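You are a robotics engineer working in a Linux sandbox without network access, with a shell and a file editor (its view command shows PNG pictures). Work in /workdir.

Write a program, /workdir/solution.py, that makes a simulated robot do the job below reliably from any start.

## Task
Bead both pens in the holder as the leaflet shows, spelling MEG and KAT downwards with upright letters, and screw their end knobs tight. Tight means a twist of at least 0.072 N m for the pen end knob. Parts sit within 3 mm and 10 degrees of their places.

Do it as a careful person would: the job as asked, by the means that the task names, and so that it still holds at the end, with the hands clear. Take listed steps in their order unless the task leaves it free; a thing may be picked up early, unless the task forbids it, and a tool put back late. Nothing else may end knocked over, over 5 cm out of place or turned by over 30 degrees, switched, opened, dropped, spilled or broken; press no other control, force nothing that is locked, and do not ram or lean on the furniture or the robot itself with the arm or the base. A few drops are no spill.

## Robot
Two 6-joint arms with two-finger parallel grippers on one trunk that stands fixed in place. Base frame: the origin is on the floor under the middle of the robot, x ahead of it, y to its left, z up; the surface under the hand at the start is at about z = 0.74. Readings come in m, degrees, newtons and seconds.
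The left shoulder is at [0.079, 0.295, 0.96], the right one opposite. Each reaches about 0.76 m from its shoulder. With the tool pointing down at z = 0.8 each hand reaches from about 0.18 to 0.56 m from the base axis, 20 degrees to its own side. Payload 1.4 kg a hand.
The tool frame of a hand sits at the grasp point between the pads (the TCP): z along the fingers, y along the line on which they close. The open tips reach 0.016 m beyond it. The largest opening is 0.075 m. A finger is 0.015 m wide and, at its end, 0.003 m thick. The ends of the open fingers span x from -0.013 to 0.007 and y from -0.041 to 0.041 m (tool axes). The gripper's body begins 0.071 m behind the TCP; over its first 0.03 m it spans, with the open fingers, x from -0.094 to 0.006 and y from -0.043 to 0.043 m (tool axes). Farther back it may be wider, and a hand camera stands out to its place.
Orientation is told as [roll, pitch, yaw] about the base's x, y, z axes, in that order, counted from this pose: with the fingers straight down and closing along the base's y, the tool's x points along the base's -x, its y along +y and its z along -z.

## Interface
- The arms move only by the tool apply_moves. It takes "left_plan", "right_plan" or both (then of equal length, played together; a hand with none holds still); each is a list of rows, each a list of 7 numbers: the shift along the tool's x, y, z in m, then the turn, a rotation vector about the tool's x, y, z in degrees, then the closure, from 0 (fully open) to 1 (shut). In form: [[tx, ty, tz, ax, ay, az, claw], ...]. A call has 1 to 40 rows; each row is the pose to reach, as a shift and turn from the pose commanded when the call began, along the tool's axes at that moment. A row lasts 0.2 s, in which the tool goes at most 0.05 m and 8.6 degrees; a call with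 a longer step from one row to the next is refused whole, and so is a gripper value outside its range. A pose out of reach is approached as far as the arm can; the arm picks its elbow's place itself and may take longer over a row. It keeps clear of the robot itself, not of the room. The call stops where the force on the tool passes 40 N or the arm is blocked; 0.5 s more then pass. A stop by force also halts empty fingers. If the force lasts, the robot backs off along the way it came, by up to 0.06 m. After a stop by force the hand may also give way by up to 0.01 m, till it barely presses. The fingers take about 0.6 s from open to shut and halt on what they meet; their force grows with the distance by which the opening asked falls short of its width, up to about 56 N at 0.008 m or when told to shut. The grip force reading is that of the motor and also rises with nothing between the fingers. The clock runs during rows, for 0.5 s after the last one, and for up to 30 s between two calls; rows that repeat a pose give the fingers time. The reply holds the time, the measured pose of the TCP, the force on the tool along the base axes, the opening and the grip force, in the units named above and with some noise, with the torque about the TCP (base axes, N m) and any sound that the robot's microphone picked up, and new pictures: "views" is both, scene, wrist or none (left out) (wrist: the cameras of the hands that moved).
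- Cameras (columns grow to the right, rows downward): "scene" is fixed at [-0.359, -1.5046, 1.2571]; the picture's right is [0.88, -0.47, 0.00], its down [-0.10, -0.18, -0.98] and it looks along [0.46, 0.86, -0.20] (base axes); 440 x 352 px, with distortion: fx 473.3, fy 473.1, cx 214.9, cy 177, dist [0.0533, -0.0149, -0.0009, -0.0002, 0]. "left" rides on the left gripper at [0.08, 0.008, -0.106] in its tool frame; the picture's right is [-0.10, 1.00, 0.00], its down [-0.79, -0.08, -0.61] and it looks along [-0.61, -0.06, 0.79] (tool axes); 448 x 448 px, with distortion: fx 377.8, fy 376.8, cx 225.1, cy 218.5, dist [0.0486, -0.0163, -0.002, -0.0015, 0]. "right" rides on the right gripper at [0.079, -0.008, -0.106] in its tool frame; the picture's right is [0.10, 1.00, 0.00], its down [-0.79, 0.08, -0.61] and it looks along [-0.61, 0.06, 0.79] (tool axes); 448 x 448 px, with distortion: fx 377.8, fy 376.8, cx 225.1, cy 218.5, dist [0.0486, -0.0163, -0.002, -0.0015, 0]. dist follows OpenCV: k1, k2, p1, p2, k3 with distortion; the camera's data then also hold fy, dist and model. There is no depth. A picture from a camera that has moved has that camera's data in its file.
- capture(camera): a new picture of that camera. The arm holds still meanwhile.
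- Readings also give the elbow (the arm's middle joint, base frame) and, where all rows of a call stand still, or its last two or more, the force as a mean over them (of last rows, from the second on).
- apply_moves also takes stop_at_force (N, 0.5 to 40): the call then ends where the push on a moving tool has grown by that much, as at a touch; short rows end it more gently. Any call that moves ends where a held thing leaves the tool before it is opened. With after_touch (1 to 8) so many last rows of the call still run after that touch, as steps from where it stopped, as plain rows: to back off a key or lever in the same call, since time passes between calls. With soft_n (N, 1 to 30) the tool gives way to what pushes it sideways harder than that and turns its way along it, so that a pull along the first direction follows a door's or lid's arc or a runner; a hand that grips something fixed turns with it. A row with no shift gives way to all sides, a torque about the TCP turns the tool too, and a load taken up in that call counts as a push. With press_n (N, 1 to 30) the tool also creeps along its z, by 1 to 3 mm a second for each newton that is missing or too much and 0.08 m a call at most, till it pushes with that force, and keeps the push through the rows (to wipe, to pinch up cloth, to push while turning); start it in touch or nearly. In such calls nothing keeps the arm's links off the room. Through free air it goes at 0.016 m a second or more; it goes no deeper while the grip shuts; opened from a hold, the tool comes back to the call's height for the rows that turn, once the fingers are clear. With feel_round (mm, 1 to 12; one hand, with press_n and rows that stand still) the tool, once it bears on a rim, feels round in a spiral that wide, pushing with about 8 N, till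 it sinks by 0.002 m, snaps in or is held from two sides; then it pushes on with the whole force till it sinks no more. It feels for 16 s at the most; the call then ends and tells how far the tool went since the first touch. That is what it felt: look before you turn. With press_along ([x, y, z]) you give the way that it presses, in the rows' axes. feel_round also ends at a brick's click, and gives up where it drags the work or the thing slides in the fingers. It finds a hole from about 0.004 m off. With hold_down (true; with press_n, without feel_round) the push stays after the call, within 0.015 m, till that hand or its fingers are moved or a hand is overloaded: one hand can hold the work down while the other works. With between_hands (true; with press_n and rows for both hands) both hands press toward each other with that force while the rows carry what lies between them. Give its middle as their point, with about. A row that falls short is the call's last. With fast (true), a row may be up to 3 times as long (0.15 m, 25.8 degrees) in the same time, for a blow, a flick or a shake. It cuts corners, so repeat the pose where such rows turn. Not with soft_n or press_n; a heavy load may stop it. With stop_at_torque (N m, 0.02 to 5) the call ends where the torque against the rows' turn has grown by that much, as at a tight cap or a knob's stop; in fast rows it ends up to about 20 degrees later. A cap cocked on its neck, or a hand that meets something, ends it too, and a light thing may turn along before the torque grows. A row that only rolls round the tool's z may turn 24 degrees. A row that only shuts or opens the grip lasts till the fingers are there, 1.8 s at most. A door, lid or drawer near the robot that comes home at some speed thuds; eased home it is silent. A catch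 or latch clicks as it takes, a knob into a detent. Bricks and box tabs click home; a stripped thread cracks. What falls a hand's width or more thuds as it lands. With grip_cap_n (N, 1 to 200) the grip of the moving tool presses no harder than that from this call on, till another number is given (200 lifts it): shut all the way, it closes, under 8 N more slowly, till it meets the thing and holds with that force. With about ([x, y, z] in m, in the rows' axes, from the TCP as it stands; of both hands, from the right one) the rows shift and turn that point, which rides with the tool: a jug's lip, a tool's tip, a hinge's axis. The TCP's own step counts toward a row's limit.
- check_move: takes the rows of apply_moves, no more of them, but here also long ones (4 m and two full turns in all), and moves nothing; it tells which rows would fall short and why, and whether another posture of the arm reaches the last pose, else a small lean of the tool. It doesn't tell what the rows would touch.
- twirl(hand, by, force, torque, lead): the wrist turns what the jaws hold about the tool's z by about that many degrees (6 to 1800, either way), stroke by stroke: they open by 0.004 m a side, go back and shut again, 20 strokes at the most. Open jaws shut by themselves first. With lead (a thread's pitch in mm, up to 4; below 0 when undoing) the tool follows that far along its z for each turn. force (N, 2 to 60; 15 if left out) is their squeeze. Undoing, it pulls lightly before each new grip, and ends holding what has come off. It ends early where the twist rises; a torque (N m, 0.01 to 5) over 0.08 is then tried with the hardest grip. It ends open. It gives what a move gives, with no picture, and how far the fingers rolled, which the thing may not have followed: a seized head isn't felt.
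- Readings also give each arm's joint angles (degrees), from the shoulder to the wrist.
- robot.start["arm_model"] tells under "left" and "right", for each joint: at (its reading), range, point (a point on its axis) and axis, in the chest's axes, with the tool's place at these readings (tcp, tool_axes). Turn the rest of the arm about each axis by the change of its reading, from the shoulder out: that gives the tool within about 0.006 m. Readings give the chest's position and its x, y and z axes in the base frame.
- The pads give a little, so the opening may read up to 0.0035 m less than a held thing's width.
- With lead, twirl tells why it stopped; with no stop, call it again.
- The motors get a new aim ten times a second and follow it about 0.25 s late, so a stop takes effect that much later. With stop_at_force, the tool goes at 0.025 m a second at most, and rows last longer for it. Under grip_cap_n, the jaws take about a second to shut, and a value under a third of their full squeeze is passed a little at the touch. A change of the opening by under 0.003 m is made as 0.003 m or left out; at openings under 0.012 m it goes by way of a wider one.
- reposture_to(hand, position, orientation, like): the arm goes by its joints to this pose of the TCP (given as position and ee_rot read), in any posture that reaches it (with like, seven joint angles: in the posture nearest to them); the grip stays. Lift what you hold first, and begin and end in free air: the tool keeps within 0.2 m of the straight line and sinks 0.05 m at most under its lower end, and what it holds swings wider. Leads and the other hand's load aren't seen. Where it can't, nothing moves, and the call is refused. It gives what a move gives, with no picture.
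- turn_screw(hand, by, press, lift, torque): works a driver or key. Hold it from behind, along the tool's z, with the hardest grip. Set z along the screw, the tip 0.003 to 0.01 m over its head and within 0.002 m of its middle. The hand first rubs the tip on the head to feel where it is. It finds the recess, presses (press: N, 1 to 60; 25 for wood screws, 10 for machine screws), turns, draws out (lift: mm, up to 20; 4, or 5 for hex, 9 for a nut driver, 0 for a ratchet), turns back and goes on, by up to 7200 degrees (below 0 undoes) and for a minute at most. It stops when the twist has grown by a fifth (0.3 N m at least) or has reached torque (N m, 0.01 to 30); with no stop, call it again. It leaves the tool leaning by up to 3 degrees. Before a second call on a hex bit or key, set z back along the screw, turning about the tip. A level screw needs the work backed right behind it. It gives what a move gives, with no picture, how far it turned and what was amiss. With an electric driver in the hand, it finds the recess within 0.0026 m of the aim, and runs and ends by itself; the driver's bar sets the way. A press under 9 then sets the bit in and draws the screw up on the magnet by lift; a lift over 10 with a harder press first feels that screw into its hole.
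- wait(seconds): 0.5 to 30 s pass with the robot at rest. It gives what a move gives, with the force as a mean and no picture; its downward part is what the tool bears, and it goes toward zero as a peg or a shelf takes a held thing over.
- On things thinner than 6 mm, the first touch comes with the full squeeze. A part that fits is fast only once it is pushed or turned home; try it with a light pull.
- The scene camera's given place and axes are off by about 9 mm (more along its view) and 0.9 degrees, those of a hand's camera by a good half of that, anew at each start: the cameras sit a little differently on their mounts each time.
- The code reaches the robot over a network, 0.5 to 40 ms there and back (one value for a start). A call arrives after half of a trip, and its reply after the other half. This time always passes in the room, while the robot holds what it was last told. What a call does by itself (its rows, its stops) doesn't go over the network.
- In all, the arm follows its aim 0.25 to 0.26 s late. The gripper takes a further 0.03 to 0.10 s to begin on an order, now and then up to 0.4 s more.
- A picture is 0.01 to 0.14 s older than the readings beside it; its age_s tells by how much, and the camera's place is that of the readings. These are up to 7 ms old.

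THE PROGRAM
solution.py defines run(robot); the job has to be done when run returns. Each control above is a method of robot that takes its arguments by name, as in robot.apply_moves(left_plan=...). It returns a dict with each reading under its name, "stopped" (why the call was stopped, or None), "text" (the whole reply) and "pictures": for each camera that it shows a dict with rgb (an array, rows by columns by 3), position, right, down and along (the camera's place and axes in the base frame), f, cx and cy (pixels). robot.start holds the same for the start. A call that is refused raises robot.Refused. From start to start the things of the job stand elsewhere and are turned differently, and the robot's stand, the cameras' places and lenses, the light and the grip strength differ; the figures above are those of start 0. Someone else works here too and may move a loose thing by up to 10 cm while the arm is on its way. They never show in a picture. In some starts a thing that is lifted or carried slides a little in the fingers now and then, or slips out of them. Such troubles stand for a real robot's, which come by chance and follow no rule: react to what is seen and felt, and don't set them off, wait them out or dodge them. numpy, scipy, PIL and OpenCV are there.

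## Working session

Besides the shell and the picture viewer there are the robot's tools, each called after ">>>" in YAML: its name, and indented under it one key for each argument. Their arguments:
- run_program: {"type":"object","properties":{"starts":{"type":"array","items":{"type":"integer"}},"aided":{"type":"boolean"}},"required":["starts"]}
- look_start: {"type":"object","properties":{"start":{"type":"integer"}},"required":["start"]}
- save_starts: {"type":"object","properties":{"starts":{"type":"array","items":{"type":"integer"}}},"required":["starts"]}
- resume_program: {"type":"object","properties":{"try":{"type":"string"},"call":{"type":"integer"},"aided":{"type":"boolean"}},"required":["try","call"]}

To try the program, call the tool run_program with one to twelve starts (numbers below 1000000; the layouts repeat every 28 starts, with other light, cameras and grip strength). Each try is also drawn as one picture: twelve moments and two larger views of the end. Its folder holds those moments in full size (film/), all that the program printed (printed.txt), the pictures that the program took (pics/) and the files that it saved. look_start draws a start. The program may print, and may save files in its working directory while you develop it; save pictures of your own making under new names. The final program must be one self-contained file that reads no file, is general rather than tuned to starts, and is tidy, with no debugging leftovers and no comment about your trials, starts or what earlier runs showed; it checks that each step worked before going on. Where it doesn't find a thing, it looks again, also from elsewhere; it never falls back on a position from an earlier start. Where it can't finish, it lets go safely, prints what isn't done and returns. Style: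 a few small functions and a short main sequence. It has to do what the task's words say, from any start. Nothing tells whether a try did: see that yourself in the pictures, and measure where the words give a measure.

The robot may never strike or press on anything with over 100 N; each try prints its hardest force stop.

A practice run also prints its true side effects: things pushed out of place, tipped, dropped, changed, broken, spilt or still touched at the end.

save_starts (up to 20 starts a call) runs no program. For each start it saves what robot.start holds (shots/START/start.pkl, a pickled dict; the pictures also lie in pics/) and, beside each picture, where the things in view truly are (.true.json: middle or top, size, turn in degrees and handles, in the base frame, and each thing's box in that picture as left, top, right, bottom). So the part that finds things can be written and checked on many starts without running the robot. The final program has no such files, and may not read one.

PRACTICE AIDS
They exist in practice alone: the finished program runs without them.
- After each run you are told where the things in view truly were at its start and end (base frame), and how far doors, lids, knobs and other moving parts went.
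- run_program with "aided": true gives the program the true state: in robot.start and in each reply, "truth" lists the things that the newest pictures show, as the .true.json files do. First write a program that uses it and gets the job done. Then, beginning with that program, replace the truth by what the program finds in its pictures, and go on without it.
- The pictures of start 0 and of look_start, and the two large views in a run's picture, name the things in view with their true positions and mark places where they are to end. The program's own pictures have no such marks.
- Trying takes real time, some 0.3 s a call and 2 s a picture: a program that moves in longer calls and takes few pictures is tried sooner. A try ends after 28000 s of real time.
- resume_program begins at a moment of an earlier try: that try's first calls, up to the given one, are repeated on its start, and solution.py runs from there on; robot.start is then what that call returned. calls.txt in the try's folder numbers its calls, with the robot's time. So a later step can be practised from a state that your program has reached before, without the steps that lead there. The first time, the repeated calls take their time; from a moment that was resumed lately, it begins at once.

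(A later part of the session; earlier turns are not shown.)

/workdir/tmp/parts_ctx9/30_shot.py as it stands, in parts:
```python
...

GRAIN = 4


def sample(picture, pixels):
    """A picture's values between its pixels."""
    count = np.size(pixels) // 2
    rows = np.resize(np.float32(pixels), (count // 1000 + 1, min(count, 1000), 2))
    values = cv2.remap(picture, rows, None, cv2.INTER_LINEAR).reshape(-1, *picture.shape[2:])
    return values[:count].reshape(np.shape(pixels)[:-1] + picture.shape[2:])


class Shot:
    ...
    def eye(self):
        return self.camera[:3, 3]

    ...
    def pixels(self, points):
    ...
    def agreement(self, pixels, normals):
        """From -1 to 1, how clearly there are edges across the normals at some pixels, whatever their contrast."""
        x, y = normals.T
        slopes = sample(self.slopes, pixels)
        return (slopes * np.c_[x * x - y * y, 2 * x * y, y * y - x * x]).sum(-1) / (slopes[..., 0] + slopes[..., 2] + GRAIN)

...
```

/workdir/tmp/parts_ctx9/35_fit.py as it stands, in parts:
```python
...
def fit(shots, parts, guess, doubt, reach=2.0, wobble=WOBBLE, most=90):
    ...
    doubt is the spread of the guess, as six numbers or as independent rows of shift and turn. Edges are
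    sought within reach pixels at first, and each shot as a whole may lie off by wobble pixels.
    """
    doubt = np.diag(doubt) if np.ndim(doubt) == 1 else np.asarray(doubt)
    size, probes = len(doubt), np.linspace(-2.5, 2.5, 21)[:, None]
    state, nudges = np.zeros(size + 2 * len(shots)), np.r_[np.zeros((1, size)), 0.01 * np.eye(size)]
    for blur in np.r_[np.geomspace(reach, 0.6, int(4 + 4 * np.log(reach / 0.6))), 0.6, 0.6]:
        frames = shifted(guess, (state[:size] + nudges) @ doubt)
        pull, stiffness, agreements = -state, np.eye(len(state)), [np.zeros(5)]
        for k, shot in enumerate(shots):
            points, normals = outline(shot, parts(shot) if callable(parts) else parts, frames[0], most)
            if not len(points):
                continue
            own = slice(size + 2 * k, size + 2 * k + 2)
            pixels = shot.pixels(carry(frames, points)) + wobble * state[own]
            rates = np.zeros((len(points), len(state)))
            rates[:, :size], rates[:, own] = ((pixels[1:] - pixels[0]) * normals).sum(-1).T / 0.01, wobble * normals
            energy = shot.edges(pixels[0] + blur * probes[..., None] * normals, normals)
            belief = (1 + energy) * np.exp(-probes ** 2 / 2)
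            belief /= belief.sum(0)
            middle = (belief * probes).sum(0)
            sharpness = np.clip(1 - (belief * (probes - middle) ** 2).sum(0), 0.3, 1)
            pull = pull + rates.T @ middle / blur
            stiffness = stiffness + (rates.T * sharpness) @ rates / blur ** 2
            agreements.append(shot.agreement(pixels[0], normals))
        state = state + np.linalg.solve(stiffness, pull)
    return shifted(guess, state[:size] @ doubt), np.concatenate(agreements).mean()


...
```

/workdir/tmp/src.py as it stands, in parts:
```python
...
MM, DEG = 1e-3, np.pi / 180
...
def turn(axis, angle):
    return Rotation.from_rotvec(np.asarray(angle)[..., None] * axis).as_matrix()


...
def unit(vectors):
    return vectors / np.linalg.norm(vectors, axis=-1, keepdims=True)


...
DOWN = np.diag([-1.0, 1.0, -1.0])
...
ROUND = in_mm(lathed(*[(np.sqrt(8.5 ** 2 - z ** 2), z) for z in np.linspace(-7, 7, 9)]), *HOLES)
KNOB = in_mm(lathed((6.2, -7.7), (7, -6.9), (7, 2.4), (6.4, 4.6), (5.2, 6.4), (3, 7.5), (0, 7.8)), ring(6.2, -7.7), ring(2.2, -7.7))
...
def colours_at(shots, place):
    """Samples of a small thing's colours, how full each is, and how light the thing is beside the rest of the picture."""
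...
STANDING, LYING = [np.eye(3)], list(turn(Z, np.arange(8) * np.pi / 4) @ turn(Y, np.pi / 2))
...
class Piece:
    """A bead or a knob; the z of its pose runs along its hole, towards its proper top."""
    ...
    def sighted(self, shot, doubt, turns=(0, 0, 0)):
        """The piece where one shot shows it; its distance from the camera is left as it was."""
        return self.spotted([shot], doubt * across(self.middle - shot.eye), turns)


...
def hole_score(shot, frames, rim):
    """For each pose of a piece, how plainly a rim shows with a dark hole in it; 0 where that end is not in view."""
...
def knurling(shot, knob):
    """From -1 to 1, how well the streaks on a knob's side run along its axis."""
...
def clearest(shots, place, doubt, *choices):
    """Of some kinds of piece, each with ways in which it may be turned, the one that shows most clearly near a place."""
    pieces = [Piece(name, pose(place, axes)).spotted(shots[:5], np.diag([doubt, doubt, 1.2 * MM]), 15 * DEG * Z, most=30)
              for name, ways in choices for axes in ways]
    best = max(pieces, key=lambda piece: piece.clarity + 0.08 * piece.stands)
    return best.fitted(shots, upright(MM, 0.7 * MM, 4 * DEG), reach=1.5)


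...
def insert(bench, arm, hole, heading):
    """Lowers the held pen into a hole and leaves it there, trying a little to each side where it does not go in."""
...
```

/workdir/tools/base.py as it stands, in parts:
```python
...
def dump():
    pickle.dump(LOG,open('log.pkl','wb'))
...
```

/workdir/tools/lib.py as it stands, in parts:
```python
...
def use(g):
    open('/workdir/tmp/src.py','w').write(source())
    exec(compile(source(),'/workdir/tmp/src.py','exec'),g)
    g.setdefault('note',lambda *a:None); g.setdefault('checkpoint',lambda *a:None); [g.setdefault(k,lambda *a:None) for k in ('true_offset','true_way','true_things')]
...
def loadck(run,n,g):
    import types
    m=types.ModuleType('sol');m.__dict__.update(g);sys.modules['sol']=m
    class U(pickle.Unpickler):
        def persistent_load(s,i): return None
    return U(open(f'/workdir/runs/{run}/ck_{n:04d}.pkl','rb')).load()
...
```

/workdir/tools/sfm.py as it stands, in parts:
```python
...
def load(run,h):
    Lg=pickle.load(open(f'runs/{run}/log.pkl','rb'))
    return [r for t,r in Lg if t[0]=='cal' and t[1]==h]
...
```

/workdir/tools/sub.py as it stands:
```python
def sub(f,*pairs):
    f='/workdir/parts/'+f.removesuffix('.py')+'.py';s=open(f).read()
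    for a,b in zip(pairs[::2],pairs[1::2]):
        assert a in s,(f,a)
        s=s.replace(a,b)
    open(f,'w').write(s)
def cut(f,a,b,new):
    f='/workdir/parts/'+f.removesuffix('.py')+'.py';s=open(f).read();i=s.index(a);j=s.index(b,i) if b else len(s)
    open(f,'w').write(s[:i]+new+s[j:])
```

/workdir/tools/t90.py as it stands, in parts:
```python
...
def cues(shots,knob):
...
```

View /workdir/tmp/a.png

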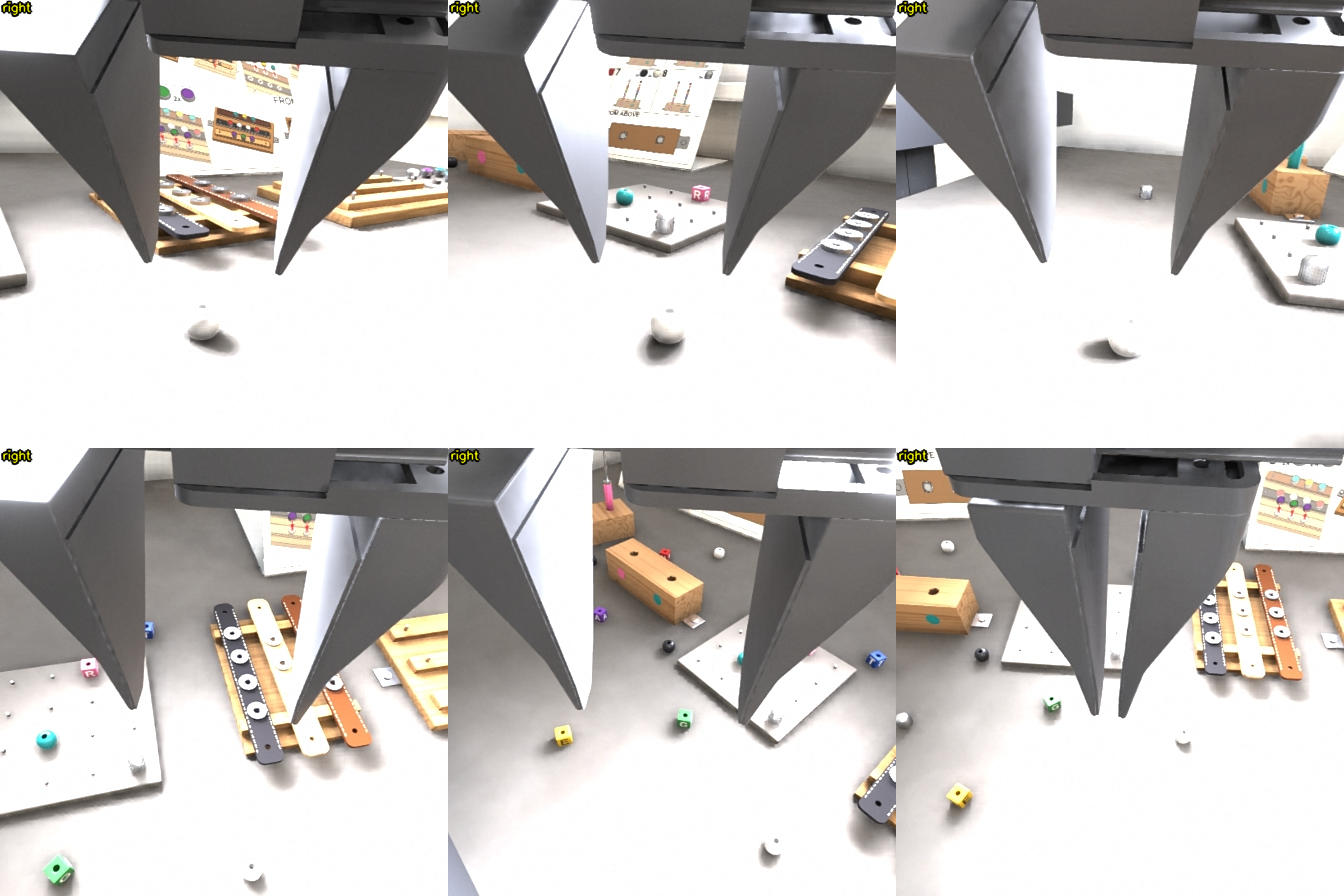

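```bash
cd /workdir && cat > tools/ed.py <<'EOF'
from sub import *
sub('35_fit.py','''            agreements.append(shot.agreement(pixels[0], normals))
''','''            agreements.append(shot.agreement(pixels[0], normals))
            weights.append(np.where(sample(shot.rgb, pixels[0]).min(-1) > DAZZLE, 0.2, 1))
''')
sub('35_fit.py','''pull, stiffness, agreements = -state, np.eye(len(state)), [np.zeros(5)]''','''pull, stiffness, agreements, weights = -state, np.eye(len(state)), [[0]], [[5]]''')
sub('35_fit.py','''np.concatenate(agreements).mean()''','''np.average(np.concatenate(agreements), weights=np.concatenate(weights))''')
sub('30_shot.py','''GRAIN = 4
''','''GRAIN, DAZZLE = 4, 248
''')
EOF
cd tools && python ed.py && cd .. && cat > tools/t115.py <<'EOF'
"""cues for white against knob"""
import sys,time; sys.path.insert(0,'/workdir/tools')
from data import *
use(globals())
out=pickle.load(open('/workdir/tmp/closelist.pkl','rb'))
rows=[];done=set()
for o in out:
    if o[2] not in ('white','knob','black') : continue
    key=(o[0],o[2],tuple(np.round(o[9],2)),o[8])
    if key in done: continue
    done.add(key)
    shots,piece,seen=loadck(o[0],o[1],globals())
    place=np.r_[piece.place[:2],o[9][2]-.001]
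    cubes = ("red", turn(Z, np.array([0, 30, 60]) * DEG))
    place=clearest(shots,place,6*MM,cubes,("white",STANDING),("knob",STANDING)).place
    _,full,light=colours_at(shots,place)
    w=clearest(shots,place,1.5*MM,('white',STANDING))
    hw=np.mean([hole_score(s,w.sighted(s,.7*MM).pose,ROUND[1]) for s in shots])
    K=[]
    for axes in STANDING+LYING+[DOWN]:
        k=clearest(shots,place,1.5*MM,('knob',[axes]))
        K.append((k.clarity,np.mean([knurling(s,k) for s in shots]),np.mean([hole_score(s,k.sighted(s,.7*MM).pose,KNOB[2]) for s in shots]),k.pose))
    rows.append((o,place,light,w.clarity,hw,w.pose,K))
pickle.dump(rows,open('/workdir/tmp/cues.pkl','wb'));print(len(rows))
EOF
time python tools/t115.py
```

```text
191
real	6m42.208s
user	9m50.651s
sys	0m12.118s
```

```bash
cd /workdir && cat > tools/t116.py <<'EOF'
import sys,time; sys.path.insert(0,'/workdir/tools')
from data import *
rows=pickle.load(open('/workdir/tmp/cues.pkl','rb'))
for kind_ in ('white','knob','black'):
  L=[]
  for o,place,light,w,hw,wp,K in rows:
    if o[2]!=kind_: continue
    sc=[k[0]+.3*k[1]+.8*k[2]-.15*(k[3][2,2]<-.9) for k in K]
    j=1+int(np.argmax(sc[1:]))
    L.append((w,f"{o[0][:3]}_{o[0][9:]}:{o[1]} tilt {o[3]} light {light:.2f} w {w:.2f} hole {hw:.2f} | stand {K[0][0]:.2f} kn {K[0][1]:.2f} | lying {K[j][0]:.2f} kn {K[j][1]:.2f} h {K[j][2]:.2f} => {sc[0]:.2f} {sc[j]:.2f}",hw,o[3],sc))
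  print(kind_,len(L),'w',np.percentile([l[0] for l in L],[0,10,50,90,100]).round(2),'hw',np.percentile([l[2] for l in L],[0,10,50,90,100]).round(2))
  if kind_=='white':
    for l in sorted(L)[:14]: print(' ',l[1])
    for l in sorted(L,key=lambda l:l[2])[:6]: print('  h',l[1])
  elif kind_=='knob':
    for l in sorted(L)[-8:]: print(' ',l[1])
    for l in sorted(L,key=lambda l:l[2])[-5:]: print('  h',l[1])
    for l in L:
        if l[3]>20: print('  L',l[1])
    for l in sorted(L,key=lambda l:l[4][0])[:8]: print('  s',l[1])
  else:
    for l in sorted(L)[:6]: print(' ',l[1])
EOF
python tools/t116.py
```

```text
white 73 w [0.04 0.54 0.67 0.78 0.85] hw [-0.2  -0.05  0.33  0.53  0.57]
  032_46:126 tilt 0 light 0.99 w 0.04 hole -0.18 | stand 0.05 kn -0.02 | lying 0.07 kn 0.00 h 0.00 => 0.04 0.07
  032_107:674 tilt 0 light 1.06 w 0.23 hole -0.01 | stand 0.10 kn -0.24 | lying 0.21 kn 0.09 h 0.00 => 0.03 0.24
  029_87:123 tilt 0 light 0.99 w 0.28 hole 0.05 | stand 0.14 kn -0.13 | lying 0.24 kn 0.10 h 0.00 => 0.10 0.27
  032_108:525 tilt 0 light 1.00 w 0.39 hole -0.00 | stand 0.43 kn -0.42 | lying 0.38 kn 0.09 h 0.00 => 0.30 0.41
  027_79:913 tilt 0 light 1.09 w 0.50 hole 0.30 | stand 0.39 kn -0.31 | lying 0.49 kn 0.35 h -0.07 => 0.29 0.54
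  027_94:539 tilt 0 light 1.12 w 0.52 hole 0.00 | stand 0.28 kn -0.26 | lying 0.42 kn 0.47 h -0.04 => 0.20 0.52
  032_123:538 tilt 0 light 1.52 w 0.52 hole -0.06 | stand 0.31 kn -0.50 | lying 0.59 kn 0.53 h 0.00 => 0.16 0.74
  029_122:596 tilt 0 light 1.29 w 0.54 hole -0.05 | stand 0.33 kn -0.36 | lying 0.54 kn 0.36 h -0.02 => 0.22 0.63
  029_95:1084 tilt 0 light 1.46 w 0.55 hole -0.01 | stand 0.34 kn -0.42 | lying 0.51 kn 0.47 h 0.00 => 0.21 0.66
  029_112:614 tilt 0 light 1.02 w 0.55 hole 0.33 | stand 0.34 kn -0.35 | lying 0.40 kn 0.32 h -0.03 => 0.23 0.47
  027_81:123 tilt 0 light 0.87 w 0.56 hole 0.12 | stand 0.37 kn -0.28 | lying 0.60 kn 0.27 h 0.00 => 0.29 0.68
  029_121:195 tilt 0 light 1.19 w 0.56 hole 0.25 | stand 0.29 kn -0.36 | lying 0.50 kn 0.22 h -0.01 => 0.18 0.56
  029_112:150 tilt 90 light 1.49 w 0.57 hole -0.20 | stand 0.52 kn -0.38 | lying 0.52 kn -0.00 h 0.35 => 0.40 0.80
  029_95:780 tilt 0 light 1.42 w 0.57 hole -0.02 | stand 0.37 kn -0.41 | lying 0.54 kn 0.42 h 0.00 => 0.25 0.67
  h 029_122:650 tilt 90 light 1.75 w 0.68 hole -0.20 | stand 0.54 kn -0.32 | lying 0.62 kn 0.15 h 0.16 => 0.45 0.79
  h 029_122:628 tilt 90 light 1.78 w 0.63 hole -0.20 | stand 0.59 kn -0.33 | lying 0.69 kn 0.01 h 0.00 => 0.49 0.69
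  h 029_112:169 tilt 90 light 1.21 w 0.59 hole -0.20 | stand 0.43 kn -0.25 | lying 0.55 kn -0.08 h 0.00 => 0.36 0.52
  h 029_112:150 tilt 90 light 1.49 w 0.57 hole -0.20 | stand 0.52 kn -0.38 | lying 0.52 kn -0.00 h 0.35 => 0.40 0.80
  h 032_46:126 tilt 0 light 0.99 w 0.04 hole -0.18 | stand 0.05 kn -0.02 | lying 0.07 kn 0.00 h 0.00 => 0.04 0.07
  h 032_123:538 tilt 0 light 1.52 w 0.52 hole -0.06 | stand 0.31 kn -0.50 | lying 0.59 kn 0.53 h 0.00 => 0.16 0.74
knob 66 w [0.12 0.28 0.32 0.39 0.46] hw [-0.2  -0.2  -0.2  -0.08 -0.03]
  029_122:1170 tilt 0 light 0.82 w 0.39 hole -0.12 | stand 0.43 kn 0.04 | lying 0.36 kn 0.05 h 0.00 => 0.44 0.37
  027_79:954 tilt 0 light 0.98 w 0.39 hole -0.19 | stand 0.48 kn 0.05 | lying 0.29 kn -0.02 h 0.00 => 0.49 0.29
  032_123:550 tilt 0 light 0.79 w 0.40 hole -0.18 | stand 0.59 kn 0.12 | lying 0.43 kn 0.10 h -0.07 => 0.62 0.41
  032_107:848 tilt 0 light 1.32 w 0.40 hole -0.18 | stand 0.53 kn 0.26 | lying 0.32 kn -0.00 h 0.00 => 0.61 0.32
  032_108:505 tilt 0 light 1.21 w 0.41 hole -0.20 | stand 0.54 kn 0.20 | lying 0.35 kn 0.02 h 0.00 => 0.60 0.35
  032_110:371 tilt 0 light 0.79 w 0.42 hole -0.10 | stand 0.65 kn 0.09 | lying 0.39 kn -0.02 h 0.00 => 0.68 0.39
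  029_112:608 tilt 0 light 0.70 w 0.43 hole -0.05 | stand 0.70 kn 0.09 | lying 0.43 kn 0.04 h 0.00 => 0.73 0.44
  027_94:649 tilt 0 light 0.61 w 0.46 hole -0.03 | stand 0.63 kn 0.06 | lying 0.51 kn -0.06 h 0.00 => 0.65 0.49
  h 029_112:608 tilt 0 light 0.70 w 0.43 hole -0.05 | stand 0.70 kn 0.09 | lying 0.43 kn 0.04 h 0.00 => 0.73 0.44
  h 027_84:336 tilt 0 light 0.72 w 0.38 hole -0.05 | stand 0.71 kn 0.16 | lying 0.44 kn -0.10 h 0.00 => 0.76 0.40
  h 032_37:152 tilt 0 light 0.97 w 0.38 hole -0.05 | stand 0.66 kn 0.23 | lying 0.51 kn 0.24 h -0.05 => 0.73 0.39
  h 032_107:680 tilt 0 light 0.84 w 0.26 hole -0.03 | stand 0.32 kn 0.01 | lying 0.20 kn 0.16 h 0.00 => 0.33 0.25
  h 027_94:649 tilt 0 light 0.61 w 0.46 hole -0.03 | stand 0.63 kn 0.06 | lying 0.51 kn -0.06 h 0.00 => 0.65 0.49
  L 029_85:458 tilt 90 light 0.77 w 0.22 hole -0.18 | stand 0.30 kn -0.26 | lying 0.47 kn 0.41 h 0.09 => 0.22 0.66
  s 032_107:686 tilt 0 light 0.93 w 0.12 hole -0.20 | stand 0.21 kn 0.02 | lying 0.17 kn 0.05 h 0.00 => 0.22 0.19
  s 029_85:458 tilt 90 light 0.77 w 0.22 hole -0.18 | stand 0.30 kn -0.26 | lying 0.47 kn 0.41 h 0.09 => 0.22 0.66
  s 032_107:680 tilt 0 light 0.84 w 0.26 hole -0.03 | stand 0.32 kn 0.01 | lying 0.20 kn 0.16 h 0.00 => 0.33 0.25
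  s 029_95:1135 tilt 0 light 1.16 w 0.35 hole -0.19 | stand 0.39 kn -0.05 | lying 0.37 kn 0.17 h 0.00 => 0.38 0.42
  s 029_122:885 tilt 0 light 1.05 w 0.34 hole -0.20 | stand 0.41 kn 0.02 | lying 0.27 kn 0.22 h 0.01 => 0.41 0.34
  s 029_122:1170 tilt 0 light 0.82 w 0.39 hole -0.12 | stand 0.43 kn 0.04 | lying 0.36 kn 0.05 h 0.00 => 0.44 0.37
  s 029_122:857 tilt 0 light 0.96 w 0.32 hole -0.20 | stand 0.43 kn 0.14 | lying 0.27 kn 0.10 h 0.00 => 0.47 0.30
  s 029_87:732 tilt 0 light 1.10 w 0.32 hole -0.19 | stand 0.44 kn 0.11 | lying 0.24 kn 0.20 h 0.00 => 0.48 0.30
black 52 w [0.23 0.49 0.67 0.77 0.79] hw [-0.15  0.06  0.26  0.42  0.54]
  029_103:177 tilt 0 light 0.95 w 0.23 hole -0.07 | stand 0.18 kn -0.02 | lying 0.19 kn 0.03 h 0.00 => 0.17 0.20
  032_96:176 tilt 0 light 0.27 w 0.40 hole 0.10 | stand 0.41 kn -0.05 | lying 0.43 kn 0.12 h 0.00 => 0.39 0.46
  027_79:158 tilt 0 light 0.19 w 0.43 hole -0.03 | stand 0.37 kn -0.02 | lying 0.53 kn 0.09 h 0.00 => 0.36 0.56
  027_84:186 tilt 0 light 0.33 w 0.45 hole 0.07 | stand 0.36 kn -0.04 | lying 0.36 kn 0.06 h 0.00 => 0.35 0.38
  029_87:191 tilt 0 light 0.32 w 0.46 hole 0.05 | stand 0.34 kn -0.07 | lying 0.40 kn 0.13 h 0.00 => 0.31 0.44
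  027_88:204 tilt 0 light 0.33 w 0.48 hole 0.36 | stand 0.38 kn 0.02 | lying 0.34 kn 0.07 h 0.00 => 0.39 0.36
```

```bash
cd /workdir && cat > tools/t117.py <<'EOF'
import sys,time; sys.path.insert(0,'/workdir/tools')
from data import *
use(globals())
rows=pickle.load(open('/workdir/tmp/cues.pkl','rb'))
def ribs(shot,frame):
    axis=frame[:3,2];place=frame[:3,3]
    sideways = unit(np.cross(axis, shot.eye - place))
    angles, heights = np.meshgrid(np.linspace(-.8, .8, 25), np.linspace(-5, 1, 7) * MM)
    patch = place + np.dstack([7 * MM * np.sin(angles), 7 * MM * np.cos(angles), heights]) @ [sideways, np.cross(sideways, axis), axis]
    g=sample(np.float32(shot.grey),shot.pixels(patch))
    d=g[:,2:-2]-(g[:,:-4]+g[:,4:])/2
    p=np.median(d,0)
    return np.median(np.abs(p-np.median(p)))
for kind_ in ('white','knob'):
  L=[]
  for o,place,light,w,hw,wp,K in rows:
    if o[2]!=kind_: continue
    shots,piece,seen=loadck(o[0],o[1],globals())
    sc=[k[0]+.3*k[1]+.8*k[2]-.15*(k[3][2,2]<-.9) for k in K]
    j=int(np.argmax(np.array(sc)+.07*(np.arange(10)==0)))
    r=[ribs(s,Piece('knob',K[j][3]).sighted(s,.7*MM).pose) for s in shots]
    L.append((round(float(np.median(r)),2),round(w,2),round(sc[j],2),round(light,2),o[0][:3]+'_'+o[0][9:],o[1],o[3]))
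  print(kind_,np.percentile([l[0] for l in L],[0,10,25,50,75,90,100]).round(2))
  for l in (sorted(L)[-8:] if kind_=='white' else sorted(L)[:12]): print('  ',*l)
EOF
time python tools/t117.py
```

```text
white [0.3  0.51 0.66 0.93 1.78 2.32 3.69]
   2.36 0.59 0.6 1.04 032_46 132 0
   2.4 0.5 0.54 1.09 027_79 913 0
   2.42 0.52 0.52 1.12 027_94 539 0
   2.52 0.65 0.7 1.01 029_112 124 0
   2.89 0.52 0.74 1.52 032_123 538 0
   3.01 0.62 0.6 1.61 030_95 103 0
   3.42 0.54 0.63 1.29 029_122 596 0
   3.69 0.83 0.76 1.77 029_87 624 0
knob [0.5  1.66 2.05 2.8  3.58 4.14 9.65]
   0.5 0.26 0.33 0.84 032_107 680 0
   1.1 0.35 0.58 0.8 032_110 352 0
   1.42 0.46 0.65 0.61 027_94 649 0
   1.46 0.3 0.49 0.88 032_123 160 0
   1.55 0.39 0.44 0.82 029_122 1170 0
   1.58 0.31 0.61 0.72 029_112 687 0
   1.66 0.3 0.56 0.73 029_85 439 0
   1.67 0.34 0.41 1.05 029_122 885 0
   1.69 0.12 0.22 0.93 032_107 686 0
   1.81 0.29 0.57 0.91 029_95 1053 0
   1.81 0.42 0.68 0.79 032_110 371 0
   1.81 0.43 0.73 0.7 029_112 608 0
real	0m12.124s
user	0m12.403s
sys	0m0.526s
```

```bash
cd /workdir && sed -n 120,260p parts/65_grasp.py
```

```text
def best_grasp(bench, arm, piece, socket):
    """The cost and the tool pose of the best grasp: one that fits the pen, else one that stands the piece up, else any."""
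    side = min((piece.pose[:3, :3] @ piece.flats.T).T, key=lambda flat: abs(flat[2]))
    headings, tilts, rolls = all_ways(np.arctan2(side[1], side[0]) + np.arange(0, 360, 10) * DEG,
                                      np.arange(-40, 71, 5) * DEG, np.array([0, 15, -15, 30, -30, 45, -45, 60, -60]) * DEG)
    tools = over_floor(tool_at(piece.middle, aim(headings, tilts, rolls)), piece.middle[2] - BEAD / 2)
    axes, twists = squared_up(piece, tools)
    leans = lean_of(piece, axes)
    costs = np.minimum(np.where(np.abs(leans - 5 * DEG) < 56 * DEG, 6, 12) + 15 * axes[:, 1, 2] ** 2, 12)
    costs = np.where(fits(bench, arm, piece, axes, socket) & (rolls == 0), 3 * np.abs(leans - piece.best_lean), costs)
    costs += (60 if piece.shape is PEN else 12) * twists ** 2 + 0.5 * wrap(headings - bearing(arm, piece.place)) ** 2
    costs += 15 * tools[:, 2, 1] ** 2 + AWKWARD * (np.abs(tools[:, 2, 1]) > 0.55)
    approaches, sunk = approach_to(piece, tools), max(TABLE + BEAD / 2 - piece.middle[2], 0)
    costs += hindrance(bench, arm, raised(tools, sunk), piece, approaches) + 4 * hidden(bench, arm, pose(approaches) @ tools, piece.middle)
    k = np.argmin(costs); note('  grasp', arm.name, piece.name, round(costs[k], 1), 'h/t/r/twist/lean', (np.array([wrap(headings[k]), tilts[k], rolls[k], twists[k], leans[k]]) / DEG).round())
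    return costs.min(), tools[np.argmin(costs)]


def holds(arm):
    return arm.held is not None and 7 * MM < arm.read("grip_width") < 20 * MM


def holds_well(bench, arm, socket):
    """Whether the held piece sits well between the pads, and so that it can go to its place over a socket."""
    firm = (arm.held.middle - PAD) @ unit(X + Z) < 4.5 * MM
    return firm and fits(bench, arm, arm.held, arm.held.pose[:3, :3], socket, slack=3 * DEG).all()


def check_hold(arm):
    """Makes sure that the piece is still in the fingers, and notes how it sits there; one that has slid may have turned too."""
    shot = arm.look()
    if not holds(arm):
        raise Trouble(f"the {arm.held.name} piece is not in the fingers")
    view = shot.from_hand()
    view.clear = np.ones_like(shot.clear)
    before = arm.held
    sight = unit((arm.held.middle - view.eye) * [1, 0, 1])
    shifts = np.array([2 * np.cross(sight, Y), 0.7 * sight, 0.2 * Y]) * MM
    seen = arm.held.spotted([view], shifts, (arm.held.shape is PEN) * 1.5 * DEG * Y)
    if np.linalg.norm(seen.middle - arm.held.middle) > SLID:
        seen = seen.spotted([view], shifts, 5 * DEG * Y)
    arm.held = rolled(seen, [view]) if seen.shape is ROUND else seen
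    note('hold', arm.held.name, (arm.held.middle / MM).round(1), 'moved', (difference(before.pose, arm.held.pose) / [MM, MM, MM, DEG, DEG, DEG]).round(1), round(arm.held.clarity, 2), shot.width, 'true', true_offset(arm.held.carried(arm.tool)))
    return shot


def aim_at(bench, arm, piece, tool):
    """From over a grasp, the piece as a last look shows it; as it was known where something hides it."""
    if hidden(bench, arm, tool[None], piece.middle) > 0.4:
        return piece
    seen = piece.sighted(arm.look(), 1.5 * MM)
    note('pick', piece.name, ((seen.middle - piece.middle) / MM).round(1), round(seen.clarity, 2), round(piece.clarity, 2))
    if seen.clarity < 0.45 * piece.clarity:
        raise Trouble(f"the {piece.name} piece is no longer where it was")
    return seen


def pick(bench, arm, piece, tool):
    """Takes a piece with the tool about in the given pose, and lifts it clear. A grasp that fails is shunned from then on."""
    arm.claw, over = 1 - GAPE / OPENING, pose(approach_to(piece, tool))
    travel(bench, arm, over @ tool, but=None if piece.shape is PEN else piece)
    arm.barred.append(arm.motors)
    seen = aim_at(bench, arm, piece, arm.tool)
    tool = pose(seen.middle - piece.middle) @ tool
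    arm.settle(over @ tool, within=2 * MM, tries=2)
    arm.settle(tool, within=0.8 * MM, tries=5)
    note('  at', (difference(tool, arm.tool)[:3] / MM).round(1), arm.read('force'))
    axes, middle = squared_up(seen, arm.tool)[0], seen.carried(inverse(arm.tool)).middle * [1, 0, 1]
    arm.held = replace(seen, pose=pose(middle, axes) @ pose(-seen.carried(inverse(seen.pose)).middle))
    for force in (GENTLE_GRIP, HARDEST_GRIP):
        arm.open_to(0, grip_cap_n=force)
        note('  shut', force, arm.read('grip_width'), arm.read('grasp_force'))
    bench.forget(piece)
    arm.line(raised(arm.tool, 55 * MM if piece.shape is PEN else 20 * MM))
    check_hold(arm)
    arm.barred.pop()


def draw_out(bench, arm, piece):
    """Rakes a piece that lies too far off, or too near another thing, over the table with the fingertips hooked over it."""
    headings, tilts, rolls = all_ways(np.arange(-60, 61, 10) * DEG, np.arange(20, 76, 2.5) * DEG, np.arange(-75, 76, 15) * DEG)
    axes, corners = aim(bearing(arm, piece.place) + headings, tilts, rolls), np.vstack(both_fingers(FINGER[:1], 0))
    ahead = turn(Z, bearing(arm, piece.place) + headings) @ X
    tools = tool_at(piece.place + HOOK * ahead + 2 * MM * Z, axes, corners[np.argmin(axes[:, 2] @ corners.T, 1)])
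    paths = piece.place - np.linspace(0.3, 1, 6)[:, None, None] * RAKE * ahead
    costs = hindrance(bench, arm, tools, piece, 15 * MM * Z, width=0) + np.exp(-bench.room(paths, piece) / (12 * MM)).sum(0)
    costs += 2 * headings ** 2 + 0.3 * rolls ** 2 + tilts
    best = np.argmin(costs)
    note('draw', piece.name, round(costs[best], 1), 'h/t/r', (np.array([headings[best], tilts[best], rolls[best]]) / DEG).round(), arm.motors_for(tools[best]) / DEG)
    if costs[best] == np.inf:
        raise Trouble(f"the {piece.name} piece lies out of reach")
    arm.claw = 0.4
    travel(bench, arm, raised(tools[best], 25 * MM))
    tool = pose(piece.sighted(arm.look(), 1.5 * MM).place - piece.place) @ tools[best]
    arm.open_to(0)
    arm.settle(raised(tool, 8 * MM), within=MM)
    note('  over', ((tool - tools[best])[:3, 3] / MM).round(1), ((arm.tool - tool)[:3, 3] / MM).round(1), true_look(arm, piece.place))
    for share in np.linspace(0, 1, 5):
        arm.settle(pose(-share * RAKE * ahead[best]) @ tool, within=2 * MM, tries=2)
        note('  drawn', ((arm.tool - tool)[:3, 3] / MM).round(1), arm.read('force'))
    arm.settle(raised(arm.tool, 25 * MM), within=3 * MM)
    piece.pose = pose(paths[-1, best], piece.pose[:3, :3])


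def free_spot(bench, arm):
    """A free place on the table before the holder that an arm reaches from all sides."""
    along, aside = all_ways(np.arange(-0.23, -0.09, 0.01), np.arange(-0.5, 0.3, 0.01))
    spots = carry(bench.holder, np.c_[along, aside, 0 * along]) * [1, 1, 0] + (TABLE + BEAD / 2) * Z
    return spots[np.argmin(np.exp(-bench.room(spots) / (25 * MM)) + 3 * np.abs(span(arm, spots) - 0.32) + span(bench.other(arm), spots))]


def set_down(bench, arm):
    """Sets the held piece on a free spot: upright if it can, else with its top towards the arm."""
    spot, held = free_spot(bench, arm), arm.held
    headings, tilts, rolls = all_ways(np.arange(-90, 91, 15) * DEG, np.arange(-40, 51, 5) * DEG, np.arange(-60, 61, 15) * DEG)
    axes = aim(bearing(arm, spot) + headings, tilts, rolls)
    ups = axes @ held.pose[:3, 2]
    slants = np.arccos(np.clip(np.abs(ups[:, 2]) if held.shape is ROUND else ups[:, 2], -1, 1))
    lowest = ((held.shape[0] + held.place @ held.pose[:3, :3]) @ np.swapaxes(axes @ held.pose[:3, :3], 1, 2))[..., 2].min(1)
    tools = tool_at(spot, axes, held.middle)
    tools[:, 2, 3] = TABLE - lowest
    tools = over_floor(tools, TABLE)
    costs = 25 * wrap(slants, np.pi / 2) ** 2 + 7 * np.round(slants / (np.pi / 2)) + 2 * ups @ unit((spot - arm.base) * [1, 1, 0]) * (slants > 1)
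    costs += 10 * tools[:, 2, 1] ** 2 + 0.3 * headings ** 2 + 0.3 * rolls ** 2 + hindrance(bench, arm, tools, approach=25 * MM * Z)
    tool = tools[np.argmin(costs)]
    k = np.argmin(costs); note('set down', held.name, spot, round(costs[k], 1), 'h/t/r/slant', (np.array([headings[k], tilts[k], rolls[k], slants[k]]) / DEG).round())
    travel(bench, arm, raised(tool, 25 * MM))
    arm.settle(tool, within=1.5 * MM)
    bench.remember(arm.held.carried(arm.tool))
    release(arm, 25 * MM * Z)


def release(arm, way):
    """Opens the fingers and draws them back."""
    arm.open_to(GAPE, grip_cap_n=HARDEST_GRIP)
    arm.held = None
    arm.line(pose(way) @ arm.tool)
```

```bash
cd /workdir && cat parts/70_pens.py parts/75_thread.py parts/80_knob.py parts/90_main.py
```

```text
# ---------------------------------------------------------------- putting things in their places

def lower(arm, tool):
    """Goes straight down to a pose unless something bars the way; returns the height that is left."""
    for _ in range(2):
        stopped = arm.line(tool, stop_at_force=12)
        note('lower', (difference(tool, arm.tool)[:3] / MM).round(1), arm.read('force'), bool(stopped))
        if not stopped:
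            break
    return arm.tool[2, 3] - tool[2, 3]


def holding_up(arm, point, heading):
    """The tool pose that holds a piece upright with its lower end at a point."""
    return tool_at(point, aim(heading, lean_of(arm.held, arm.held.pose[:3, :3])), arm.held.mouth)


def insert(bench, arm, hole, heading):
    """Lowers the held pen into a hole and leaves it there, trying a little to each side where it does not go in."""
    travel(bench, arm, holding_up(arm, hole + 15 * MM * Z, heading))
    for x, y, twist in ((0, 0, 0), (-4, 0, 6), (4, 0, -6), (0, -4, 15), (0, 4, -15), (0, 0, 30)):
        check_hold(arm)
        over = holding_up(arm, hole + np.array([x, y, 6]) * MM, heading + twist * DEG)
        arm.settle(over, within=MM)
        if lower(arm, raised(over, PEN_FOOT - hole[2] - 6 * MM)) < 18 * MM:
            bench.remember(arm.held.carried(arm.tool))
            return release(arm, approach_to(arm.held, arm.tool) + 10 * MM * Z)
        arm.line(raised(over, 5 * MM))
    raise Trouble(f"the {arm.held.name} pen does not go into its hole")


def inspect(bench, place):
    """Two shots of a place on the holder, by the hand that is nearest."""
    arm = min(bench.arms, key=lambda arm: np.linalg.norm(arm.tool[:3, 3] - place))
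    return look_round(bench, arm, place, 1.5 * NEAR, 45 * DEG, count=2)


def stands_in_holder(bench, pen):
    shots = inspect(bench, pen.point(COLLAR + BEAD))
    seen = pen.spotted(shots, np.diag([2, 2, 6]) * MM, (DEG, DEG, 0))
    note('stands', pen.name, ((seen.place - pen.place) / MM).round(1), round(seen.clarity, 2), 'true', true_offset(pen))
    checkpoint((shots, pen, seen), 'stands')
    return seen.clarity > 0.35 and seen.place[2] - pen.place[2] < 5 * MM


def persist(bench, step, done, check_first=False):
    """Makes attempts at a step until it is seen to be done."""
    for attempt in range(ATTEMPTS):
        try:
            let_go(bench)
            if (attempt or check_first) and done():
                return
            step()
            if done():
                return
            note('NOT SEATED')
        except Trouble as trouble:
            note('TROUBLE', trouble)
            print(f"Trying again, as {trouble}.")
    raise Trouble("a step failed again and again")


def seat_pen(bench, name):
    socket = bench.sockets[name]
    pen = Pen(name, pose((*socket[:2], PEN_FOOT), bench.holder[:3, :3]))
    persist(bench, lambda: insert(bench, fetch(bench, name, socket), socket, bench.heading), lambda: stands_in_holder(bench, pen))
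    bench.remember(pen)


# ---------------------------------------------------------------- threading

# Cubes go on turned a little to the left, as tightening the knob turns them to the right by about as much.
HEAD_START = 7 * DEG


def held_from_side(shot, arm):
    """The piece that an arm holds, where a shot of the other hand shows it behind the nearer finger."""
    fingers, sight = both_fingers(FINGER, arm.read("grip_width")), arm.tool[:3, 3] - shot.eye
    sideways, tips = unit(np.cross(sight, Z)), copy(shot)
    around = 1 - shot.without([ring(45 * MM) @ np.r_[across(sight), [Z]]], pose(arm.tool[:3, 3]))
    tips.clear = shot.clear * around * cv2.dilate(shot.without(fingers, arm.tool), np.ones((3, 3), np.uint8))
    tool = spot([tips], fingers, arm.tool, 4 * MM * np.array([sideways, Z]), 0)
    note('  fingers', ((tool - arm.tool)[:3, 3] / MM).round(1))
    nearer = fingers[int(sight @ tool[:3, 1] > 0)::2]
    shot.clear = shot.clear * cv2.erode(shot.without(nearer, tool), np.ones((3, 3), np.uint8))
    near, far = (arm.held.carried(tool).spotted([shot], np.array([doubt * sideways, Z]) * MM) for doubt in (0.6, 3))
    return far if far.clarity > max(near.clarity - 0.03, 0.52) else near


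def way_to_tip(bench, arm, pen):
    """The way from the held piece's mouth to the pen's tip: sideways in the pictures of both hands, and down in the other's."""
    shots = check_hold(arm), bench.other(arm).look()
    held = arm.held.carried(arm.tool)
    rows, values = [], []
    for shot, piece in zip(shots, (held, held_from_side(shots[1], arm))):
        sideways = unit(np.cross(pen.tip - shot.eye, Z))
        rod = pen.spotted([shot], np.array([4 * MM * sideways, 2.2 * MM * Z]), (DEG, DEG, 0))
        rows += [sideways] if shot.arm is arm else list(across(rod.tip - shot.eye))
        values += [row @ (rod.tip - piece.mouth) for row in rows[len(values):]]
        note(' ', shot.arm.name, 'rod', ((rod.tip - pen.tip) / MM).round(1), round(rod.clarity, 2), 'piece', ((piece.place - held.place) / MM).round(1), round(piece.clarity, 2))
    way = np.linalg.solve(rows, values)
    note(' way', (way / MM).round(1), 'misfit', 0, 'true', true_way(held, pen))
    checkpoint((shots, held, pen), 'sighted')
    return way


def line_up(bench, arm, pen, aside, gap=4.5 * MM):
    """Brings the held piece upright and square just over a pen's tip, with the other hand watching from an angle aside.

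    Returns the tool pose at which the piece's mouth meets the tip.
    """
    heading = bench.heading + HEAD_START * (arm.held.shape is CUBE)
    travel(bench, arm, holding_up(arm, pen.tip + 12 * MM * Z, heading), but=pen)
    watcher = bench.other(arm)
    watcher.claw = 1 - GAPE / OPENING
    travel(bench, watcher, viewpoints(bench, watcher, pen.tip - 25 * MM * Z, FAR, 50 * DEG, bench.heading + arm.side * aside)[0])
    for _ in range(5):
        way = way_to_tip(bench, arm, pen)
        if not fits(bench, arm, arm.held, arm.held.pose[:3, :3], bench.sockets[pen.name], slack=10 * DEG).all():
            raise Trouble(f"the {arm.held.name} piece has turned in the fingers")
        on_tip = holding_up(arm, arm.held.carried(arm.tool).mouth + way, heading)
        if np.linalg.norm((way + gap * Z) * [1, 1, 0.3]) < 0.8 * MM:
            break
        arm.settle(raised(on_tip, gap), within=0.5 * MM)
    return on_tip


def enter(bench, arm, pen, on_tip):
    """Lowers the held piece over a pen's tip; returns whether the tip is then in its hole."""
    is_knob = arm.held.shape is KNOB
    left = lower(arm, raised(on_tip, -4 * MM if is_knob else -BEAD))
    way = way_to_tip(bench, arm, pen)
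    astray = np.linalg.norm(way[:2])
    return way[2] > 0 and astray < 3.2 * MM if is_knob else left < 6 * MM and astray < 7 * MM


def thread(bench, pen, name):
    """Fetches a bead and lowers it down a pen's rod, or fetches a knob and sets it on the tip."""
    arm = fetch(bench, name, bench.sockets[pen.name])
    for aside in (50 * DEG, 38 * DEG, 60 * DEG):
        on_tip = line_up(bench, arm, pen, aside)
        if enter(bench, arm, pen, on_tip):
            park(bench, bench.other(arm))
            if name != "knob":
                lower(arm, raised(on_tip, pen.seat - PEN_LENGTH))
            return release(arm, 15 * MM * Z - 30 * MM * bench.holder[:3, 0])
        note('MISSED')
        arm.line(raised(on_tip, 12 * MM))
    raise Trouble(f"the {name} piece does not go onto the {pen.name} pen")


def is_threaded(bench, pen, name):
    """Whether the next place on a pen shows a piece rather than the bare rod."""
    shots = inspect(bench, pen.point(pen.seat))
    seen = pen.spotted(shots, np.diag([2, 2, 1.5]) * MM, (DEG, DEG, 0))
    piece = seen.seated(name, len(pen.beads)).spotted(shots, np.diag([0.5, 0.5, 1]) * MM, 5 * DEG * Z)
    bare = fit(shots, [lathed((2 * MM, pen.seat + MM), (2 * MM, min(pen.seat + BEAD, PEN_LENGTH)))], seen.pose, upright(0.3 * MM))[1]
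    note('sits', name, ((seen.middle - pen.middle) / MM).round(1), round(seen.clarity, 2), 'piece', round(piece.clarity, 2), 'bare', round(bare, 2), 'true', true_offset(piece))
    checkpoint((shots, pen, name), 'sits')
    return piece.clarity > max(bare, 0.3)


def add_bead(bench, name):
    pen = bench.pens[name]
    bead = NAMES[name][len(pen.beads)]
    persist(bench, lambda: thread(bench, pen, bead), lambda: is_threaded(bench, pen, bead))
    pen.beads.append(bead)


# ---------------------------------------------------------------- the knobs

# Long strokes with a light grip run a knob down, and slip once it is home. Short ones with the hardest grip tighten
# it; they end before the pen could skip in its socket.
STROKE, SHORT_STROKE, WIND_UP, PEN_PLAY = np.array([90, 24, 12, 5]) * DEG
TIGHT = 0.095


def best_swing(bench, arm, knob, pen):
    """The cost, the first heading and the tilt of the best clockwise stroke about a knob."""
    headings, choices = bearing(arm, knob.place) + np.arange(120, -121, -5) * DEG, []
    count = round(STROKE / (5 * DEG)) + 1
    for tilt in np.arange(30, 56, 5) * DEG:
        tools = tool_at(knob.place, aim(headings, np.full(len(headings), tilt)))
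        costs = hindrance(bench, arm, tools, pen, 8 * MM * unit(knob.place - arm.base)) + 0.1 * (headings - bearing(arm, knob.place)) ** 2
        choices += [(costs[k:k + count].mean() + abs(tilt - 40 * DEG), headings[k], tilt) for k in range(len(headings) - count + 1)]
    return min(choices)


def measure(bench, arm, pen):
    """Shots of a pen's beads from three sides, and the pen as they show it."""
    shots = look_round(bench, arm, pen.point(pen.seat - 2 * BEAD), 1.5 * NEAR, 45 * DEG)
    seen = pen.spotted(shots, np.diag([2, 2, 1.5]) * MM, (DEG, DEG, 0))
    note('measure', arm.name, ((seen.tip - pen.tip) / MM).round(1), round(seen.clarity, 2), 'true', true_offset(seen))
    checkpoint((shots, pen, seen), 'measure')
    if seen.clarity < 0.15:
        raise Trouble(f"the {pen.name} pen is not seen in the holder")
    return shots, seen


class Winder:
    """A hand that turns the knob on a pen stroke by stroke, swinging about it; its angles count clockwise."""

    def __init__(self, bench, pen):
        knob = pen.seated("knob", len(pen.beads))
        park(bench)
        self.arm = min(bench.arms, key=lambda arm: best_swing(bench, arm, knob, pen)[0])
        _, self.heading, self.tilt = best_swing(bench, self.arm, knob, pen)
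        self.middle = measure(bench, self.arm, pen)[1].point(PEN_LENGTH + 1.5 * MM)
        self.arm.claw, self.angle = 1 - GAPE / OPENING, 0.0
        travel(bench, self.arm, raised(self.tool_at(0.0), 20 * MM), but=pen)

    def tool_at(self, angles):
        return tool_at(self.middle, aim(self.heading - angles, self.tilt + 0 * angles))

    def swing(self, angle, pace=1.0):
        if self.arm.follow(self.arm.motors_for(self.tool_at(np.linspace(self.angle, angle, 100))), pace):
            raise Trouble("the hand was stopped while turning the knob")
        self.angle = angle

    def grip(self, force):
        """Opens, goes back to the start and shuts; returns whether there is a knob in the fingers."""
        self.arm.open_to(GAPE)
        self.swing(0.0)
        self.arm.settle(self.tool_at(0.0), within=MM)
        self.arm.open_to(0, grip_cap_n=force) if force else None
        note('  grip', force, self.arm.read('grip_width'))
        return 10 * MM < self.arm.read("grip_width") < 16 * MM

    def twist(self, force):
        """Makes a short stroke and eases off again; returns the torque that was read at its end."""
        self.grip(force)
        self.swing(SHORT_STROKE, 0.4)
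        torque = np.mean([self.arm.play(np.eye(4)[None]) or self.arm.read("moment")[2] for _ in range(8)])
        note('twist', force, round(torque, 3), true_look(self.arm, self.middle))
        self.swing(SHORT_STROKE - WIND_UP, 0.4)
        note('  eased', true_look(self.arm, self.middle))
        return torque


def tighten(bench, pen):
    """Screws the knob on a pen down till it resists; returns whether there is one."""
    hand = Winder(bench, pen)
    try:
        friction = hand.twist(0)
        for strokes in (26, 3, 3, 4, 6):
            for _ in range(strokes):
                if not hand.grip(LIGHT_GRIP):
                    return False
                hand.swing(STROKE)
            if np.mean([hand.twist(HARDEST_GRIP) for _ in range(3)]) - friction > TIGHT:
                hand.swing(hand.angle - PEN_PLAY, 0.4)
                note('  centred', true_look(hand.arm, hand.middle))
                return True
        raise Trouble(f"the knob on the {pen.name} pen does not get tight")
    finally:
        release(hand.arm, 25 * MM * Z)


def screw_on(bench, name):
    pen = bench.pens[name]
    persist(bench, lambda: thread(bench, pen, "knob"), lambda: tighten(bench, pen))


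def pinch_cubes(bench, pen, turned):
    """Shuts the pads on a pen's three cubes, at an angle to the holder; returns how wide they then are."""
    def tool_for(seen):
        return tool_at(seen.point(COLLAR + 1.6 * BEAD), aim(bench.heading + turned, 50 * DEG))

    back = -35 * MM * bench.holder[:3, 0]
    arm = min(bench.arms, key=lambda arm: hindrance(bench, arm, tool_for(pen)[None], pen, back)[0])
    tool, arm.claw = tool_for(measure(bench, arm, pen)[1]), 1 - GAPE / OPENING
    travel(bench, arm, pose(back) @ tool)
    arm.settle(tool)
    for force in (GENTLE_GRIP, HARDEST_GRIP):
        arm.open_to(0, rows=3, grip_cap_n=force)
        note('  pinch', force, arm.read('grip_width'), true_look(arm, pen.place))
    width = arm.read("grip_width")
    release(arm, back)
    note('  pinched', true_look(arm, pen.place))
    return width


def square_cubes(bench, name):
    """Lines the letters up with the holder; a cube that stands corner first shows by its width, and is first pinched askew."""
    pen = bench.pens[name]
    persist(bench, lambda: pinch_cubes(bench, pen, 20 * DEG), lambda: abs(pinch_cubes(bench, pen, 0) - BEAD) < 2 * MM, check_first=True)


# ---------------------------------------------------------------- the job

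def prepare(bench):
    for attempt in range(ATTEMPTS):
        try:
            return take_stock(bench, attempt * 5 * DEG)
        except Trouble as trouble:
            note('TROUBLE', trouble)
            print(f"Looking again, as {trouble}.")
    raise Trouble("the things for the job were not found")


def leaflet_steps(bench):
    """What is to be done, in order: the words for it, the function and the pen."""
    nearest_first = sorted(NAMES, key=lambda name: bench.pens[name].place @ bench.holder[:3, 0] if name in bench.pens else np.inf)
    return ([(f"the {name} pen into the holder", seat_pen, name) for name in nearest_first]
            + [(f"the {beads[k]} bead onto the {name} pen", add_bead, name) for k in range(5) for name, beads in NAMES.items()]
            + [(f"a knob tight onto the {name} pen", screw_on, name) for name in NAMES]
            + [(f"the letters on the {name} pen square", square_cubes, name) for name in NAMES])


def work(bench, steps):
    while steps:
        note('STEP', steps[0][0]); checkpoint((bench, len(steps)), 'step')
        _, step, name = steps[0]
        step(bench, name)
        steps.pop(0)
    note('FINISHED'); checkpoint((bench, 0), 'step'); final_report(bench)


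def tidy_up(bench):
    for _ in range(ATTEMPTS):
        try:
            return let_go(bench)
        except Trouble as trouble:
            print(f"Drawing back again, as {trouble}.")


def run(robot):
    bench = Bench(robot)
    steps = leaflet_steps(bench)
    try:
        prepare(bench)
        steps = leaflet_steps(bench)
        work(bench, steps)
    except Trouble as trouble:
        note('GIVING UP', _tb.format_exc())
        print(f"Stopping, as {trouble}. Not done: {'; '.join(words for words, _, _ in steps)}.")
    if bench.board is not None:
        tidy_up(bench)
```

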